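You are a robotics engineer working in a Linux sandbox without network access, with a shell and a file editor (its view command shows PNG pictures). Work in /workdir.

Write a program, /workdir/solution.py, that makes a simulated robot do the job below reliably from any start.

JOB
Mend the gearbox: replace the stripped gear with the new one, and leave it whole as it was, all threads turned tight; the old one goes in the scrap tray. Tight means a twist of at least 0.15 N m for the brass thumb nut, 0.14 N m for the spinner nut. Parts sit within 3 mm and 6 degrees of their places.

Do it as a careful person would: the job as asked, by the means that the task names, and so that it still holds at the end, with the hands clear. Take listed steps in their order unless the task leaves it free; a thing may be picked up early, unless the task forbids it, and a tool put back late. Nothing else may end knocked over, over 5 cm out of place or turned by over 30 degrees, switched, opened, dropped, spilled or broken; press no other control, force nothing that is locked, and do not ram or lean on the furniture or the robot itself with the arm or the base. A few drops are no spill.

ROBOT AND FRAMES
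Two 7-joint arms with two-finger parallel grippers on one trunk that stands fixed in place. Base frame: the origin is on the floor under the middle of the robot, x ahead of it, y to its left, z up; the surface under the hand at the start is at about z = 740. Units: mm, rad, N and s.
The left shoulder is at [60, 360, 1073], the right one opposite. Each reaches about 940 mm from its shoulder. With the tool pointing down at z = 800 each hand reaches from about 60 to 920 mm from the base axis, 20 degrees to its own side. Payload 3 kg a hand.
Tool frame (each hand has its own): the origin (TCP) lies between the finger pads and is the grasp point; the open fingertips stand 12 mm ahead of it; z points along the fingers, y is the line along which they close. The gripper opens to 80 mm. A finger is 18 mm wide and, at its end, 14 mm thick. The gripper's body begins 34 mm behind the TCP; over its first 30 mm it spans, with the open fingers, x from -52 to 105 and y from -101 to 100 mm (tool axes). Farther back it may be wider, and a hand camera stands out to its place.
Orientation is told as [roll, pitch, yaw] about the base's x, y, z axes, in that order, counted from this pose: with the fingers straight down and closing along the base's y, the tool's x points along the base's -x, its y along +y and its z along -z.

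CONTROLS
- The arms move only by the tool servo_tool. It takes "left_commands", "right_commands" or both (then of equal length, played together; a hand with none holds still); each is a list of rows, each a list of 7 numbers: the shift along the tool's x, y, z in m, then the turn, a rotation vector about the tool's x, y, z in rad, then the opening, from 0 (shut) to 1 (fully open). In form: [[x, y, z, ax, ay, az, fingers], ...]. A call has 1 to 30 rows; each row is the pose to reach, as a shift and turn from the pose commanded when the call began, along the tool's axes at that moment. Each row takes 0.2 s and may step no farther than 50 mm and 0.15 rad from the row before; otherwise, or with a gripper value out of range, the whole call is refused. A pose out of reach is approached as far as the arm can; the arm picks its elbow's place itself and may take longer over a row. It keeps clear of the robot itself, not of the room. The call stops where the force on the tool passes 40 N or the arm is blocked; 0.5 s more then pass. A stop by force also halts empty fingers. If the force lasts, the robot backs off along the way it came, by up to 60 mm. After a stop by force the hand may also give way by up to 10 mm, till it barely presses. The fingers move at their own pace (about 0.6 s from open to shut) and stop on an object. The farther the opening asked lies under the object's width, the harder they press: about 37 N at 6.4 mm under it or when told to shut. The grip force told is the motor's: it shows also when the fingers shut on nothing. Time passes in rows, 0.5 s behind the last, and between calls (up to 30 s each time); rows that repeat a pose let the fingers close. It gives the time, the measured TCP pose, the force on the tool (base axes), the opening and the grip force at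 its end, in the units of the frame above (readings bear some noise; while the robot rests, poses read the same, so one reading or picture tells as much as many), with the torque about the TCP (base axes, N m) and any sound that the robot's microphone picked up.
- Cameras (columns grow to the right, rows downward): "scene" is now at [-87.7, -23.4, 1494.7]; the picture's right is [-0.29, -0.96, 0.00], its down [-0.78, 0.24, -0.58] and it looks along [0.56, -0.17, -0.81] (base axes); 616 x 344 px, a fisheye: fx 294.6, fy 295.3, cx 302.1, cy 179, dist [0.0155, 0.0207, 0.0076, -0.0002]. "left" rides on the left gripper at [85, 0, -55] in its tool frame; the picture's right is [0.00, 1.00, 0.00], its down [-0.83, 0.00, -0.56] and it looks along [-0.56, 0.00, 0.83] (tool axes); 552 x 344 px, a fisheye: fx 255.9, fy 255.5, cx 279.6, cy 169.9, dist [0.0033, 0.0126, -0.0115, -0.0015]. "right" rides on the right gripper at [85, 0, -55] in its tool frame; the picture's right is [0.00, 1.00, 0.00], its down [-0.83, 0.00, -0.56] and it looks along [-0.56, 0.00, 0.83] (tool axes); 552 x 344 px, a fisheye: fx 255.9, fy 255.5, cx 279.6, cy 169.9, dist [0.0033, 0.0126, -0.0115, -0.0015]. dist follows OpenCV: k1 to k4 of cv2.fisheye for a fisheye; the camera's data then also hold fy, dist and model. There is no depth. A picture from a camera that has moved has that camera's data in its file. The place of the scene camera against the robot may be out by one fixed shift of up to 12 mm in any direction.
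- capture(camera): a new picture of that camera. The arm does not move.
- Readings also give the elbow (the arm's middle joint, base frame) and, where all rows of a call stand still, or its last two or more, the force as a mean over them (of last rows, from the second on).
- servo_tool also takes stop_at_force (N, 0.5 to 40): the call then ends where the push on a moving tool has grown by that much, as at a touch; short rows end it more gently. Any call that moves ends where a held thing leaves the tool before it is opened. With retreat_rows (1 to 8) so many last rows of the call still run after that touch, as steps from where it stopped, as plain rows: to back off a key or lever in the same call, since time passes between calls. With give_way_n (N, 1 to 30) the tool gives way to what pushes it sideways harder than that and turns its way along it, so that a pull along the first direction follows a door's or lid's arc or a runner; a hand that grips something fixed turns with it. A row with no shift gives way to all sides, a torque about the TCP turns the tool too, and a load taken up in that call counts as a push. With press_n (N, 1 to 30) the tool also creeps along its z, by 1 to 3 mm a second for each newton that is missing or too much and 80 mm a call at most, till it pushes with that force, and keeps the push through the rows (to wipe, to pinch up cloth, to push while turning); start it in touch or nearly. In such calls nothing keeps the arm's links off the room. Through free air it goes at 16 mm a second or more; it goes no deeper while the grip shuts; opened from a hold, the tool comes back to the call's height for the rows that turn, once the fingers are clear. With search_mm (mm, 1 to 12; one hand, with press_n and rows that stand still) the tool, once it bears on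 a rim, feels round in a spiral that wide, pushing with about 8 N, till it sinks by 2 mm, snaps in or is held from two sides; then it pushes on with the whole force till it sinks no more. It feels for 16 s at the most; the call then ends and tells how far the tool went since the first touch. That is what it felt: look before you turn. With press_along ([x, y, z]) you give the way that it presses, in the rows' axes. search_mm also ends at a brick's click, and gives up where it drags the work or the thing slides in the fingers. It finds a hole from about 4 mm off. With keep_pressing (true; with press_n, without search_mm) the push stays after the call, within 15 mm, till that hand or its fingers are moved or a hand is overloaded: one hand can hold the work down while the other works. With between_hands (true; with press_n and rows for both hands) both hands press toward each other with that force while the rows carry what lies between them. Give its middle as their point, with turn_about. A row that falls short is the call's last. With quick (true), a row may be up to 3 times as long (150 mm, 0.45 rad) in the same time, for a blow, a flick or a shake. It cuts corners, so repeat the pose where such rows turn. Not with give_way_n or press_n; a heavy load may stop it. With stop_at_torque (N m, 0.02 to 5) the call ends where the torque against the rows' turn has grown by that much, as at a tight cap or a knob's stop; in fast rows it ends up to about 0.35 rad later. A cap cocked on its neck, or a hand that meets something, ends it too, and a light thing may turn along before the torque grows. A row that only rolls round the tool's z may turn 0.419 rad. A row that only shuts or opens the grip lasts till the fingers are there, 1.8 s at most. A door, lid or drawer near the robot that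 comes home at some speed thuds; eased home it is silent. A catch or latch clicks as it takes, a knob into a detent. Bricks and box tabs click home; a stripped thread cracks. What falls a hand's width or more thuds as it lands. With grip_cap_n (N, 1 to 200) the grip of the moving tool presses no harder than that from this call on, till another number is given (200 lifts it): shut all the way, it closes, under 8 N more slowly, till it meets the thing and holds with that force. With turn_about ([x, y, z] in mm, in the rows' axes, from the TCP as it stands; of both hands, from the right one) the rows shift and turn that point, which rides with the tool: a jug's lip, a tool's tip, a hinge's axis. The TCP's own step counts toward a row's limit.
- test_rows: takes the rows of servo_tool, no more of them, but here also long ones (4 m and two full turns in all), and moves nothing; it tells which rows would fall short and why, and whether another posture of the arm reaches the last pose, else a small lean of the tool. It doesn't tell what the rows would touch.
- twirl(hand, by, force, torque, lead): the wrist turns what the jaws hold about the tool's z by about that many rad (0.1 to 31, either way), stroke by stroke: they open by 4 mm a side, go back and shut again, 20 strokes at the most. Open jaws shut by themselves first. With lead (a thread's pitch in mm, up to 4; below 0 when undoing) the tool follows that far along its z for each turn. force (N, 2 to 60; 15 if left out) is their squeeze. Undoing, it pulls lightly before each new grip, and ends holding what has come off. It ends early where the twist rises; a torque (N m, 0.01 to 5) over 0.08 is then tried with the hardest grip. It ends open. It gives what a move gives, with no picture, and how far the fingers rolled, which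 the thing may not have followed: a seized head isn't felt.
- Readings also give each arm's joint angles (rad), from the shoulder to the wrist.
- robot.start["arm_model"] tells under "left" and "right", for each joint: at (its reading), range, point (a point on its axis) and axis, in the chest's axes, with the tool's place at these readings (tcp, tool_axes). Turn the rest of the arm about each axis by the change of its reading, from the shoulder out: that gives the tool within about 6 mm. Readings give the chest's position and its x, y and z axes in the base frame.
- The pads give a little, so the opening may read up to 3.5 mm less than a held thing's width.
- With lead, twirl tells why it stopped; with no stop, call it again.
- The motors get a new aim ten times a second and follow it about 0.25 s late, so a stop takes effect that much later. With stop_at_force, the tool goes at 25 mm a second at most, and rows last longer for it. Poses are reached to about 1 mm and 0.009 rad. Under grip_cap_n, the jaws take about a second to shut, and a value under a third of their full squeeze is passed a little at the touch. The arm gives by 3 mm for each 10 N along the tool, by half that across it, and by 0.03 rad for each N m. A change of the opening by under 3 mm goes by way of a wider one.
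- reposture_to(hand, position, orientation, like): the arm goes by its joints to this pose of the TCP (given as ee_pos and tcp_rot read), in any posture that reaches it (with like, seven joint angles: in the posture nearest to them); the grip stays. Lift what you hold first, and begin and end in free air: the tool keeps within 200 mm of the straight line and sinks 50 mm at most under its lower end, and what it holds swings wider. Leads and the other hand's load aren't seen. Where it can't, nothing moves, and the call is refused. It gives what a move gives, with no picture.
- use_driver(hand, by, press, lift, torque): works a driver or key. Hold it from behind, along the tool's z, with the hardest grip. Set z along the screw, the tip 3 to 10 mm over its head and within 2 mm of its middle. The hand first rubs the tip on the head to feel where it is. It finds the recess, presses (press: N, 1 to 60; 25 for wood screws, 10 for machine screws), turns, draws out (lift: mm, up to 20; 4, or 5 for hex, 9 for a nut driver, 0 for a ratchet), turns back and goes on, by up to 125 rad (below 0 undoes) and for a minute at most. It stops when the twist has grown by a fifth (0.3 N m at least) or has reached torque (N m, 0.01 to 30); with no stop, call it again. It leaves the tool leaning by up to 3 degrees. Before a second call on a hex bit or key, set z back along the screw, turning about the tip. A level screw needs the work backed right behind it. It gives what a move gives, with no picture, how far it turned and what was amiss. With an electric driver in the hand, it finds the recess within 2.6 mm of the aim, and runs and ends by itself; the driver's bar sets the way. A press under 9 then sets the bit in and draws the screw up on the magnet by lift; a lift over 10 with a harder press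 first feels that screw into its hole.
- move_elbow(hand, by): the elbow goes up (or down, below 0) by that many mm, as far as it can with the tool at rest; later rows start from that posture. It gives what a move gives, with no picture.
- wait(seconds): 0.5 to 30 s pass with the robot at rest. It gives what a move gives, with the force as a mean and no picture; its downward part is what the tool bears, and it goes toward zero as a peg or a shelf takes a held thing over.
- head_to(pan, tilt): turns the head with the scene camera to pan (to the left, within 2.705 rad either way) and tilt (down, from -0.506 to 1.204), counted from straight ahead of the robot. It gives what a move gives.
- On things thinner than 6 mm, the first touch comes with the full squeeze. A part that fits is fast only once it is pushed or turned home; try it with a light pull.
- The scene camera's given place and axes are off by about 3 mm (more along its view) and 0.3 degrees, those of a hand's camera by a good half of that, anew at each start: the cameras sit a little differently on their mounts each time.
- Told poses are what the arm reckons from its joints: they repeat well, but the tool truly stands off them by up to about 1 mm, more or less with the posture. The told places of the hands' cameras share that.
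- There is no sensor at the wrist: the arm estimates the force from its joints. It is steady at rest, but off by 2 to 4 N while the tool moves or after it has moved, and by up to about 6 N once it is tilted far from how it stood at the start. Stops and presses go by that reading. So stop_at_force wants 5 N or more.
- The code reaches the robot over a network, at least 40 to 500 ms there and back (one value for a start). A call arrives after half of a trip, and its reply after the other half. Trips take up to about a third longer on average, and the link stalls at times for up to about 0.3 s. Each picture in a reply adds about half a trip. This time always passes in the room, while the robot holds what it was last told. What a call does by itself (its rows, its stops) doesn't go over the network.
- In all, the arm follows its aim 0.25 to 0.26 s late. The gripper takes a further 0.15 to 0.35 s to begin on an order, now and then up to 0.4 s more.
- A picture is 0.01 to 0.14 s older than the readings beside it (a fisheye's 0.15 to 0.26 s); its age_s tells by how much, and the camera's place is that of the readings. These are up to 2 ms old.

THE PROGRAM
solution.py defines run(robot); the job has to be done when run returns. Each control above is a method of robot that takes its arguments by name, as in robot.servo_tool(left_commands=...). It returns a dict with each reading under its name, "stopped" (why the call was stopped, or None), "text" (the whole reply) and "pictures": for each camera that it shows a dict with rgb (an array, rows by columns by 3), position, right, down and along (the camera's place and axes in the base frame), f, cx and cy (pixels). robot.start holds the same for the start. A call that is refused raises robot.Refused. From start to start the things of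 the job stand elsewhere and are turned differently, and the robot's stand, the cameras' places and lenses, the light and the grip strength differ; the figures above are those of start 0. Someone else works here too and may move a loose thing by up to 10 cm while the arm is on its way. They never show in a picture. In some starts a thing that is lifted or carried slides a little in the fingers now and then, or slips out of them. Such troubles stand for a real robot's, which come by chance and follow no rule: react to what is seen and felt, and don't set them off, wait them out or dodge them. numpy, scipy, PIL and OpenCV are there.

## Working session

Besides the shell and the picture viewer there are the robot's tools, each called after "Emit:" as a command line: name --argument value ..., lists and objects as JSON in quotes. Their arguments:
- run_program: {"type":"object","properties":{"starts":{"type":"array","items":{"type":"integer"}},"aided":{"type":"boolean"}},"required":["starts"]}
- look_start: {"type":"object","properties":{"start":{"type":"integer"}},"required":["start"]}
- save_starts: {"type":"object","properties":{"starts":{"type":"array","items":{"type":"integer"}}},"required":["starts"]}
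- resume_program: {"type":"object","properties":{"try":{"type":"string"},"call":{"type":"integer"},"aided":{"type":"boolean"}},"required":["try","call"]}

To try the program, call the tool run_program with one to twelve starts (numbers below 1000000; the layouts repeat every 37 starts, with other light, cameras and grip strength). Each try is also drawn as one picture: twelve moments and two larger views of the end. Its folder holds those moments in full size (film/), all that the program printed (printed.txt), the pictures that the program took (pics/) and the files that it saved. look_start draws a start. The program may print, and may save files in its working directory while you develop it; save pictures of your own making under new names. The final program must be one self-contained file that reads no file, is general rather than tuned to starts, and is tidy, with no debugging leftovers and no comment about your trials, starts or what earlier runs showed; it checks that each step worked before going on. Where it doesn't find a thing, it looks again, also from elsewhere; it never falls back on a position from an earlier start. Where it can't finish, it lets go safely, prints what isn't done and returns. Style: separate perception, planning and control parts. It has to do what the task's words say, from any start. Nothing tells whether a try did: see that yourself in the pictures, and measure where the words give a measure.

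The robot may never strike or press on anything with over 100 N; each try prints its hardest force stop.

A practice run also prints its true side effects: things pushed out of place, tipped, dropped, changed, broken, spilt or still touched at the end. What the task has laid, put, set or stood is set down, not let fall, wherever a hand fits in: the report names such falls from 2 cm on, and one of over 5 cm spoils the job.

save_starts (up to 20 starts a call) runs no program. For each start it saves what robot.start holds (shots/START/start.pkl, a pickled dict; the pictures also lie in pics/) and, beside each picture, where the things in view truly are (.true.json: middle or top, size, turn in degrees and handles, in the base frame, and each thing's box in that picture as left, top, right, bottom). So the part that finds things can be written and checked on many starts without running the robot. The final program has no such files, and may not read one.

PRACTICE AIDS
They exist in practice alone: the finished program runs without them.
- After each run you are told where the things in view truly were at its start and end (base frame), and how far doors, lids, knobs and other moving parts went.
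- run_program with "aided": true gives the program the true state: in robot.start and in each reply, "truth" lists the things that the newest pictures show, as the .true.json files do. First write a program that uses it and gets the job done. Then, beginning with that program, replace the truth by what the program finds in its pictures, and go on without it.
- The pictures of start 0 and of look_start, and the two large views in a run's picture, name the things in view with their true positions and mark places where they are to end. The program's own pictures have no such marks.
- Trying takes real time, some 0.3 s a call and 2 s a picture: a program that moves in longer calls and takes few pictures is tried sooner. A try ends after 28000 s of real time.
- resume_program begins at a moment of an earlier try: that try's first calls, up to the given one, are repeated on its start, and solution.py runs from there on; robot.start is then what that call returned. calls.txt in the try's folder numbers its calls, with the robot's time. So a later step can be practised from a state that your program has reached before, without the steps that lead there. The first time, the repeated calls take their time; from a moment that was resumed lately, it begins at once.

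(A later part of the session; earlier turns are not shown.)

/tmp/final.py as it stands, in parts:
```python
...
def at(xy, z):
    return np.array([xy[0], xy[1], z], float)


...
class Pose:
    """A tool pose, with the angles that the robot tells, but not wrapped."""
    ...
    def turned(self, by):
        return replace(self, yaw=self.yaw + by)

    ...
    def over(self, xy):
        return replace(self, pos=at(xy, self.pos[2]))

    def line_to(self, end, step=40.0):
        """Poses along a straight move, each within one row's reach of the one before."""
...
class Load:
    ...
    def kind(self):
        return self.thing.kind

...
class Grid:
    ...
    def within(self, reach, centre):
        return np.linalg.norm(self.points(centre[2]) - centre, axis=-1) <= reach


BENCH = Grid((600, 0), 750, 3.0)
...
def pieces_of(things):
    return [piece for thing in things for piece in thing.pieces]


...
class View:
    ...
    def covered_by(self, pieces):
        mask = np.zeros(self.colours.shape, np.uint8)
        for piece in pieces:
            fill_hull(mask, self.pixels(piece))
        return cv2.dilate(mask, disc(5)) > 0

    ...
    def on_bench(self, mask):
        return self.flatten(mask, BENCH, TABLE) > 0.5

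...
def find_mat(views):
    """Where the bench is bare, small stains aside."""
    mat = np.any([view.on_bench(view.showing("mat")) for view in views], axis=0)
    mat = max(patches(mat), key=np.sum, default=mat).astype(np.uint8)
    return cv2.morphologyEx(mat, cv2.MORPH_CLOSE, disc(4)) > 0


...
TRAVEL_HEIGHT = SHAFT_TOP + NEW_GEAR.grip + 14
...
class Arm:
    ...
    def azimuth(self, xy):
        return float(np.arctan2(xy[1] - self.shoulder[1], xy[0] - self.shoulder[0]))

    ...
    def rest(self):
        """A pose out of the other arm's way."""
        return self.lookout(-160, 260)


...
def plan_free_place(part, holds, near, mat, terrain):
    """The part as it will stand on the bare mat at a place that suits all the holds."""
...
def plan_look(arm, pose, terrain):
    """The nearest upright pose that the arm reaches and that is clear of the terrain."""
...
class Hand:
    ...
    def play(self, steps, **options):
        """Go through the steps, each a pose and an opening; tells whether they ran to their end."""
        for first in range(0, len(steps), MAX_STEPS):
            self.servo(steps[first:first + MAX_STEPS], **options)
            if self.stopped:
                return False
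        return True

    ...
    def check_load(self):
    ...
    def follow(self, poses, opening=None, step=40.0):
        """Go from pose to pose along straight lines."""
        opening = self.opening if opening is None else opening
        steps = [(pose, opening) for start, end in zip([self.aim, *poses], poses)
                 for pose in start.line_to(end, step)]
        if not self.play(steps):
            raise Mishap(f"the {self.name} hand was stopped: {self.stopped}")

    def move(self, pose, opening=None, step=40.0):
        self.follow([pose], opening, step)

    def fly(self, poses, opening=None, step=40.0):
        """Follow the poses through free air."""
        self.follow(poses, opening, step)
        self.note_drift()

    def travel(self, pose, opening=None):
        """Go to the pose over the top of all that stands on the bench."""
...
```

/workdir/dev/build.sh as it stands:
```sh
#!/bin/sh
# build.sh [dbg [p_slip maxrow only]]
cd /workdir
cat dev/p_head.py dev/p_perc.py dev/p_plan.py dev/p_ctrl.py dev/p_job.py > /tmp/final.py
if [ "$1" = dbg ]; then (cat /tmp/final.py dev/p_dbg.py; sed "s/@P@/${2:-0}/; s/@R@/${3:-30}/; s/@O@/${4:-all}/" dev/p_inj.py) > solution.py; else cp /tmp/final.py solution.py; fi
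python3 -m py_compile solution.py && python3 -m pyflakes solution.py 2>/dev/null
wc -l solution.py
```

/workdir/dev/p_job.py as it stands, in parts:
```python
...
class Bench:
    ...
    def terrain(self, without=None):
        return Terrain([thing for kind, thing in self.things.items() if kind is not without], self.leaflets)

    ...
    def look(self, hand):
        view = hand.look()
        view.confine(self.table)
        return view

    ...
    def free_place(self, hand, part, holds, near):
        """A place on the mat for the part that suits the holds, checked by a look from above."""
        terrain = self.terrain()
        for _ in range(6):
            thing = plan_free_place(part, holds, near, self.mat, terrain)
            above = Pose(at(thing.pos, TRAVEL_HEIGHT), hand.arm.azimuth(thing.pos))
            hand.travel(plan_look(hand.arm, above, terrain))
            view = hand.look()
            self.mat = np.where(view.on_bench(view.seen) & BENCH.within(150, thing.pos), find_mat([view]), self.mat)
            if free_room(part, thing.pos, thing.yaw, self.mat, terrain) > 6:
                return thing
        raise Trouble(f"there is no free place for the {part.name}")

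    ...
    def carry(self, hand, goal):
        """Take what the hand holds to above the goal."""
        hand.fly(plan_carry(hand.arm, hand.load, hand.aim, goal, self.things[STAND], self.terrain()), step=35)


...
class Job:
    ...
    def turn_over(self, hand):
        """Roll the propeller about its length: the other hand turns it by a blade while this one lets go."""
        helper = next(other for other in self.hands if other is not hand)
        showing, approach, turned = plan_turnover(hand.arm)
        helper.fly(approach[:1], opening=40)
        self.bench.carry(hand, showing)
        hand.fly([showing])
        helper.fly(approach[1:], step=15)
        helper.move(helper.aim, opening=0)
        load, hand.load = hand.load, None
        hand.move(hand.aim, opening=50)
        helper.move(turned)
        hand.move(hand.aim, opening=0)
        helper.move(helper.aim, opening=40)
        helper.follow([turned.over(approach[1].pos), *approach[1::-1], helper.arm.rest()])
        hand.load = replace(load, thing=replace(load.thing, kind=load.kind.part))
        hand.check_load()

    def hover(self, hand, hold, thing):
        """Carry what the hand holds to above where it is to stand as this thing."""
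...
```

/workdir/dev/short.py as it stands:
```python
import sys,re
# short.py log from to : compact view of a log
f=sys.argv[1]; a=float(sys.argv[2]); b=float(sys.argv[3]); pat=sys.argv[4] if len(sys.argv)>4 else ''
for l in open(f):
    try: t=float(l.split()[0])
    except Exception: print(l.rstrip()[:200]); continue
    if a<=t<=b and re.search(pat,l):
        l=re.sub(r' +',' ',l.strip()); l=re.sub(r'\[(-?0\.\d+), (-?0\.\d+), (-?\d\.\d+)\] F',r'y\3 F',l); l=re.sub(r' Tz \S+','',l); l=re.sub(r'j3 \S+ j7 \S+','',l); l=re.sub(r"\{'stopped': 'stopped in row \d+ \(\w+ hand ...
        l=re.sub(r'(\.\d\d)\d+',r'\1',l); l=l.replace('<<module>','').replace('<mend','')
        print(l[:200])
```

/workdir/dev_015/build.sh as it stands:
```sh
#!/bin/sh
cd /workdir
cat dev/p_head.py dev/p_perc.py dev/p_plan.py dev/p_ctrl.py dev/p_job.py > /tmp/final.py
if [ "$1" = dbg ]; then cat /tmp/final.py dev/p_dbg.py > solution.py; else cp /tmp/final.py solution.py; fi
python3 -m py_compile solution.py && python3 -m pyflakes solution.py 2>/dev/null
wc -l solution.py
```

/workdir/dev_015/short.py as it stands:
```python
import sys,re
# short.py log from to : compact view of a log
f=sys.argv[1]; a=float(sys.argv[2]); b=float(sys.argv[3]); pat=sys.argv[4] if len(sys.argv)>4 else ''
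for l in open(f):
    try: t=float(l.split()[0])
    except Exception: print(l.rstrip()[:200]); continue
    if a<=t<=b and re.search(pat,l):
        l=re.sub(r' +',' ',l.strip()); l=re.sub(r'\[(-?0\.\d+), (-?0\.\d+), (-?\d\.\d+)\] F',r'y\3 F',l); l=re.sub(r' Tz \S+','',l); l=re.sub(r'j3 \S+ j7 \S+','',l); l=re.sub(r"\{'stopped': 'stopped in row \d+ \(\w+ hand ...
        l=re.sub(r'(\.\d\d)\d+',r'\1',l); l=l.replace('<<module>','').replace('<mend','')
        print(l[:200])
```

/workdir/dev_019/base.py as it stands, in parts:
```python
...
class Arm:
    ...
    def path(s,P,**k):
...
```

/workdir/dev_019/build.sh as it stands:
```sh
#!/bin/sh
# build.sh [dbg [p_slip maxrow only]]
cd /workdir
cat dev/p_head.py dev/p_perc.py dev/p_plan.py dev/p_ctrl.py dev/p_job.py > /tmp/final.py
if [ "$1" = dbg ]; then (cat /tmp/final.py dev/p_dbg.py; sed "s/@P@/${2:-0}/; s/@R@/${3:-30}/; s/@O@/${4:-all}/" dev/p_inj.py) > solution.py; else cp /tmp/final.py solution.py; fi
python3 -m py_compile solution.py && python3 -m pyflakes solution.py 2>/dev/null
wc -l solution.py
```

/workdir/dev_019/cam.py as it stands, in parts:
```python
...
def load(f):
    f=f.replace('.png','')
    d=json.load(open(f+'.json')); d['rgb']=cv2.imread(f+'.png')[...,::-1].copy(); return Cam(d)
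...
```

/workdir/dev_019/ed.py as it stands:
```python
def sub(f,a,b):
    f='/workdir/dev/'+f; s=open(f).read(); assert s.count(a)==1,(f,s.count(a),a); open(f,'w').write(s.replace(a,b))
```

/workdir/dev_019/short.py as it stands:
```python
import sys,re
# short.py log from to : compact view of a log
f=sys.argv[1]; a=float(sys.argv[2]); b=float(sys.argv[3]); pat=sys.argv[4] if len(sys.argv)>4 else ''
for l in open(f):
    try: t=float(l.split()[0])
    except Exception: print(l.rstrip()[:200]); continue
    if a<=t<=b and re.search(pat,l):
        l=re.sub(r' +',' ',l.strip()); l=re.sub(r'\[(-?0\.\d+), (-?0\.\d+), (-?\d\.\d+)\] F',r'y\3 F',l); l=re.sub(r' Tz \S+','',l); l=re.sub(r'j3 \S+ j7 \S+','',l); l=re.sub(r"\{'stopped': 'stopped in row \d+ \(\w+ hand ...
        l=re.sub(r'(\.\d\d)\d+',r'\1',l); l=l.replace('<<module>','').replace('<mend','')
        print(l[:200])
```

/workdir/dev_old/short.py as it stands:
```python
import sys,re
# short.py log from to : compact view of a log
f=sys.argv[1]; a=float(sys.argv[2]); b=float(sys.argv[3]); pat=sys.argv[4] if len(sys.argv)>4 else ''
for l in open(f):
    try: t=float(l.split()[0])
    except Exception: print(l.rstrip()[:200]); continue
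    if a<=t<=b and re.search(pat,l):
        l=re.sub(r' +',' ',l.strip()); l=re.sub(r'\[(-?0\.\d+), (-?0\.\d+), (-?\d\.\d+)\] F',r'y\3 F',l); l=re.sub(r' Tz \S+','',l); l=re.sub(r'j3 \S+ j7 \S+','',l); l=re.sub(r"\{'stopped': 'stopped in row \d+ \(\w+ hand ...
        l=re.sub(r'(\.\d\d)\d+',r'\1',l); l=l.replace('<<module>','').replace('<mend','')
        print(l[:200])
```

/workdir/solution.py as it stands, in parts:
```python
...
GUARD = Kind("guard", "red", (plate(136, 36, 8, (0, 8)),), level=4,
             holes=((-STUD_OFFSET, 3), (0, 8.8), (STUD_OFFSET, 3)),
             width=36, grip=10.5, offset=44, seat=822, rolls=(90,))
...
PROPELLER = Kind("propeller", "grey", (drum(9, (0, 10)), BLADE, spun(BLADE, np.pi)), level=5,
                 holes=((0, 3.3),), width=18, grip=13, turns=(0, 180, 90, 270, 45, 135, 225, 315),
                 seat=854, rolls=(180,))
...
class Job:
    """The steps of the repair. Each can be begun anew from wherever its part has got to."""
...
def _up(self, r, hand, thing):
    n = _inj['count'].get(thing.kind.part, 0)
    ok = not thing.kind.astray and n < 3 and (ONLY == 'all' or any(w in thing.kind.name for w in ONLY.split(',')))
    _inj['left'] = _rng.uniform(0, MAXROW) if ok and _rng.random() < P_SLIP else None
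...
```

```bash
cd /workdir && python3 dev/short.py runs/021_start3/log.txt 95 300 | cut -c1-220
```

```text
96.5 #32 grip<unscrew<detach l [750.5 100. 884.1] y2.91 F [-0.2, -1.6, -1.2] w 26.1 g30  {propelle [ -0.5 0. -25.1] y-90 t0} {spinner [-0.5 0. 1.9] y172 t0}
99.6 #33 unscrew<detach<take l [751.6 100.9 887.4] y1.14 F [0.1, -1.8, -0.9] w 26.1 g31  {propelle [ -1.6 -0.9 -28.4] y-90 t0} {spinner [0.4 0.1 1.6] y71 t0}
105.2 #34 carry<hover<lay_on l [627.6 366.4 801.1] y0.01 F [0.2, -0.2, -1.5] w 25.4 g30  {spinner [ 0.4 -0.4 -7.1] y9 t0}
105.2 #35 capture left look<is_in_place<lay_on<put_away
108.2 #36 feel_down<lower<lay_on l [626.4 366.7 773.5] y0.01 F [0.4, -0.4, -0.8] w 25.4 g30  {spinner [ 0.6 0.3 -7.5] y9 t0}
109.3 #37 feel_down<lower<lay_on l [626.4 366.4 772.6] y0.01 F [-0.5, 0.5, -1.3] w 25.4 g30  {spinner [ 0.6 -0.4 -7.6] y9 t0} STOP the force on the tool changed 
110.1 #38 feel_down<lower<lay_on l [626.6 366.3 772.6] y0.01 F [-2.2, 0.9, 3.6] w 25.4 g30  {spinner [ 0.4 -0.3 -7.6] y9 t0}
110.9 #39 feel_down<lower<lay_on l [626.5 366.3 772.6] y0.01 F [-0.9, 0.2, -0.1] w 25.4 g30  {spinner [ 0.5 -0.3 -7.6] y9 t0}
112.1 #40 release<lower<lay_on l [626.5 366.3 772.6] y0.01 F [-0.9, 0.1, -0.6] w 41.2 g0 
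114.2 #41 travel<free_place<_mend l [626.7 366.4 927.5] y0.01 F [0.5, 0.2, -1.5] w 41.2 g0 
117.4 #42 travel<free_place<_mend l [ 643.8 -104.5 927.8] y-0.66 F [-1.1, 0.1, -0.8] w 41.2 g0 
117.4 #43 capture left look<free_place<_mend
120.8 #44 travel<close_on<detach l [750.9 98.1 927.6] y-1.58 F [-1.1, 0.7, -2.2] w 32.3 g0 
122.8 #45 travel<close_on<detach l [749.9 100.2 895.9] y-1.58 F [-0.8, 0.4, -1.1] w 32.3 g0 
124.6 #46 feel_down<close_on<detach l [750.8 99.9 869.6] y-1.58 F [0.2, 0.4, -2.2] w 32.3 g0 
125.6 #47 feel_down<close_on<detach l [750.9 99.9 867.2] y-1.58 F [0.2, -0.2, -1.2] w 32.3 g0 
126.8 #48 grip<close_on<detach l [750.5 100. 867.1] y-1.58 F [-0.1, -0.4, -1.6] w 17.2 g29  {gear gua [ -0.5 0. -41.1] y-90 t0} {propelle [-0.5 0. -8.1] y-90 t1} {stripped [ -0.5 0. -36.1] y-90 t0}
128.0 #49 detach<_mend l [750.5 99.6 883.3] y-1.58 F [0.5, -0.2, -2.4] w 17.2 g30  {propelle [-0.5 0.4 -8.3] y-90 t1}
128.0 TURN
131.4 #50 turn_over<_mend r [ 560.7 -190.6 1029.5] [1.56, 0.0, -0.00] F [-2.8, 1.8, 0.3] w 39.9 g0 
134.5 #51 carry<turn_over<_mend l [620.1 59.9 819.6] y-1.57 F [1.0, 0.5, -0.3] w 17.2 g30  {propelle [-0.1 0.1 -7.6] y-90 t1}
135.9 #52 turn_over<_mend l [619.6 60.6 917.8] y-1.57 F [-0.3, -1.1, -1.5] w 17.2 g31  {propelle [ 0.4 -0.6 -7.8] y-90 t1}
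140.2 #53 turn_over<_mend r [619.7 -19.5 909. ] [1.56, 0.0, 0.0] F [-2.6, 1.7, 1.5] w 39.9 g0 
142.0 #54 turn_over<_mend r [619.4 -19.5 910.1] [1.56, -0.01, 0.00] F [-3.4, 2.8, 1.3] w 2.3 g30 
143.4 #55 turn_over<_mend l [619.9 59.6 918.3] y-1.56 F [0.0, -0.2, -0.2] w 50.2 g0 
149.1 #56 turn_over<_mend r [620.2 -20.6 909.9] [-1.57, 0.01, 3.14] F [-1.8, 2.5, 0.8] w 0.7 g30 
150.3 #57 turn_over<_mend l [619.9 60. 918.3] y-1.56 F [-0.5, -0.5, -1.4] w 18.2 g30  {propelle [ 0.1 0. -8.3] y-90 t168}
151.5 #58 turn_over<_mend r [620. -20.1 910. ] [-1.57, 0.02, 3.14] F [-1.8, 2.8, 0.6] w 39.6 g0 
157.9 #59 turn_over<_mend r [ 569.6 -169.7 1004.9] [1.56, -0.01, -0.00] F [-1.3, 4.3, 0.5] w 39.6 g0 
161.1 #60 turn_over<_mend r [ 465.8 -479.8 1125.9] y-0.00 F [-0.6, 0.4, 0.1] w 39.6 g0 
166.6 #61 carry<hover<set_down l [ 645.6 -105.5 802.3] y0.78 F [-0.5, 0.7, -0.6] w 18.2 g30  {propelle [-0.6 -0.5 -9.3] y45 t168}
169.1 #62 feel_down<lower<set_down l [ 645.3 -105.5 765.5] y0.78 F [-0.3, -0.6, -1.3] w 18.2 g30  {propelle [-0.3 -0.5 -8.5] y45 t168}
171.3 #63 feel_down<lower<set_down l [ 646. -105.6 752.8] y0.78 F [-0.7, 0.1, -0.1] w 17.2 g30  {propelle [ 0. -0.4 -7.8] y45 t178} STOP the force on the tool changed 
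172.1 #64 feel_down<lower<set_down l [ 646.1 -105.7 752.7] y0.78 F [-1.9, 0.9, 2.9] w 17.2 g30  {propelle [-0.1 -0.3 -7.7] y45 t178}
172.9 #65 feel_down<lower<set_down l [ 645.9 -104.7 752.8] y0.78 F [-0.9, -0.5, -0.9] w 17.2 g30  {propelle [ 0.1 -0.3 -7.8] y45 t178}
174.1 #66 release<lower<set_down l [ 645.9 -104.7 752.8] y0.78 F [-0.8, -0.3, -1.5] w 32.3 g0 
174.1 SECOND
176.0 #67 travel<locate<get_at l [ 645.1 -104.8 927.1] y0.78 F [-0.4, 0.2, -1.8] w 32.3 g0 
178.6 #68 travel<locate<get_at l [ 645.1 -105.1 928. ] y-2.36 F [0.0, 0.3, -0.9] w 79.9 g0 
178.6 #69 capture left look<look<locate<get_at
186.0 #70 travel<examine<track_down l [ 593.3 -135.1 928.5] y0.53 F [-0.3, -0.8, -1.8] w 79.9 g0 
187.2 #71 travel<examine<track_down l [ 593.6 -135.3 877.3] y0.53 F [0.7, 1.1, -0.5] w 79.9 g0 
187.2 #72 capture left look<look<examine<track_down
188.7 #73 travel<examine<track_down l [ 593.5 -135.7 927.3] y0.53 F [0.6, -0.3, -2.0] w 79.9 g0 
192.7 #74 travel<examine<track_down l [647.7 -39.7 927.8] y-1.56 F [-0.8, -0.2, -2.4] w 79.9 g0 
193.9 #75 travel<examine<track_down l [648.3 -39.3 877.5] y-1.56 F [-0.1, 0.8, -1.1] w 79.9 g0 
193.9 #76 capture left look<look<examine<track_down
195.4 #77 travel<examine<track_down l [647.2 -40. 927.9] y-1.56 F [-0.7, -0.6, -2.0] w 79.9 g0 
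199.2 #78 travel<examine<track_down l [ 687.3 -122.4 928.1] y2.61 F [-1.5, 0.8, -0.6] w 79.9 g0 
200.5 #79 travel<examine<track_down l [ 687.7 -121.9 877. ] y2.62 F [-1.2, -0.1, -0.8] w 79.9 g0 
200.5 #80 capture left look<look<examine<track_down
200.5 EXAMINE propeller [ 648.02 -102.95 747. ] True [ 645.52 -105.45 740. ] yaw 46 lean 180 TRUE ([646.0, -105.0, 745.0], 'yaw', 45.0, 'tilt', 180)
200.5 GETAT propeller [ 645.52 -105.45 740. ] lean 0 side 1 pitch 0 turn 0
203.1 #81 travel<withdraw l [ 687. -122.3 928.3] y2.61 F [-0.9, -0.4, -1.9] w 79.9 g0 
209.3 #82 travel<withdraw l [ 469.3 479.6 1127.7] y0.00 F [-0.2, -0.9, -0.4] w 79.9 g0 
```

View /workdir/runs/021_start3/film.png

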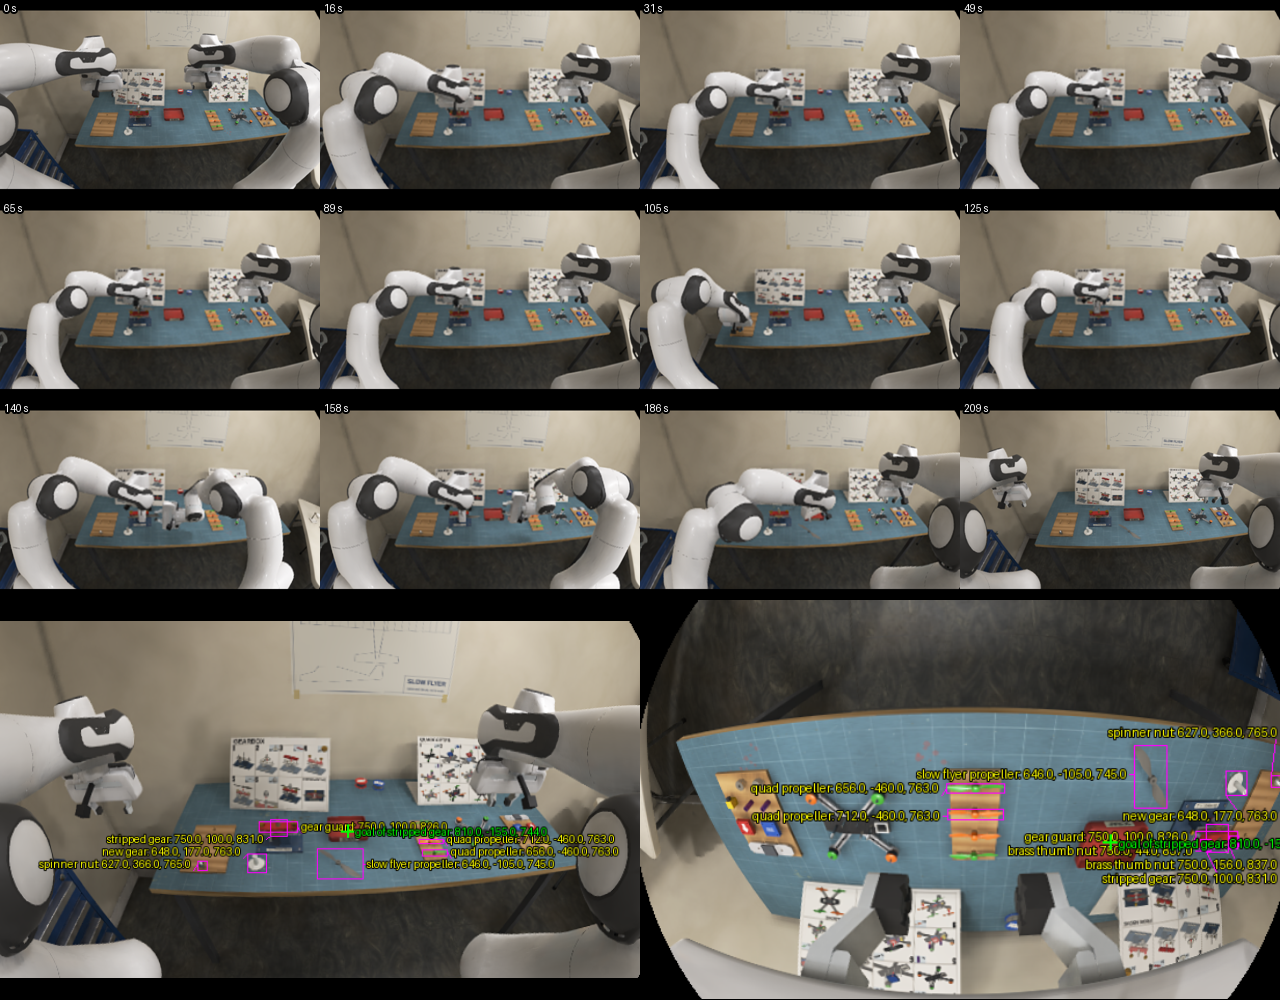

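```bash
cd /workdir && cat > /tmp/ed6.py <<'EOF'
import sys; sys.path.insert(0,'/workdir/dev')
from ed import sub
sub('p_job.py', '''        terrain = self.terrain()
        for _ in range(6):
            thing = plan_free_place(part, holds, near, self.mat, terrain)
            above = Pose(at(thing.pos, TRAVEL_HEIGHT), hand.arm.azimuth(thing.pos))
            hand.travel(plan_look(hand.arm, above, terrain))
            view = hand.look()
            self.mat = np.where(view.on_bench(view.seen) & BENCH.within(150, thing.pos), find_mat([view]), self.mat)
''', '''        terrain = self.terrain(without=part)
        for _ in range(6):
            thing = plan_free_place(part, holds, near, self.mat, terrain)
            above = Pose(at(thing.pos, TRAVEL_HEIGHT), hand.arm.azimuth(thing.pos))
            hand.travel(plan_look(hand.arm, above, self.terrain()))
            view = hand.look()
            movable = pieces_of(other for other in self.things.values() if other.kind.width)
            news = view.on_bench(view.seen & ~view.covered_by(movable)) & BENCH.within(150, thing.pos)
            self.mat = np.where(news, find_mat([view]), self.mat)
''')
sub('p_job.py', '''        helper.fly(approach[:1], opening=40)
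        self.bench.carry(hand, showing)
        hand.fly([showing])
        helper.fly(approach[1:], step=15)
        helper.move(helper.aim, opening=0)
        load, hand.load = hand.load, None
        hand.move(hand.aim, opening=50)
        helper.move(turned)
        hand.move(hand.aim, opening=0)
        helper.move(helper.aim, opening=40)
        helper.follow([turned.over(approach[1].pos), *approach[1::-1], helper.arm.rest()])
        hand.load = replace(load, thing=replace(load.thing, kind=load.kind.part))
        hand.check_load()
''', '''        self.bench.carry(hand, showing)
        hand.fly([showing])
        helper.fly(approach[:1], opening=40)
        helper.fly(approach[1:], step=15)
        helper.move(helper.aim, opening=0)
        load, hand.load = hand.load, None
        hand.move(hand.aim, opening=50)
        helper.play([(pose, 0.0) for pose in helper.aim.line_to(turned)])
        hand.move(hand.aim, opening=0)
        helper.move(helper.aim, opening=40)
        helper.follow([helper.aim.over(approach[1].pos), *approach[1::-1], helper.arm.rest()])
        hand.load = replace(load, thing=replace(load.thing, kind=load.kind.part))
        hand.check_load()
''')
EOF
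python3 /tmp/ed6.py; sh dev/build.sh dbg 0.6 26 guard,propeller
```

```text
1822 solution.py
```

```bash
cd /workdir && cat > dev/p_test.py <<'EOF'


_init = Job.__init__
def _init2(self, robot):
    _init(self, robot)
    def reset(part):
        _inj['count'].clear()
    loop = [('r', reset, GUARD), ('fg', self.fit, GUARD), ('fp', self.fit, PROPELLER), ('sp', self.strip, PROPELLER), ('sg', self.strip, GUARD)]
    self.steps = self.steps[:5] + loop * 2
Job.__init__ = _init2
EOF
sh dev/build.sh dbg 0.7 26 guard,propeller && sed -i 's/n < 3 and/n < 2 and/' solution.py && cat dev/p_test.py >> solution.py && python3 -m py_compile solution.py
```

```text
1822 solution.py
```

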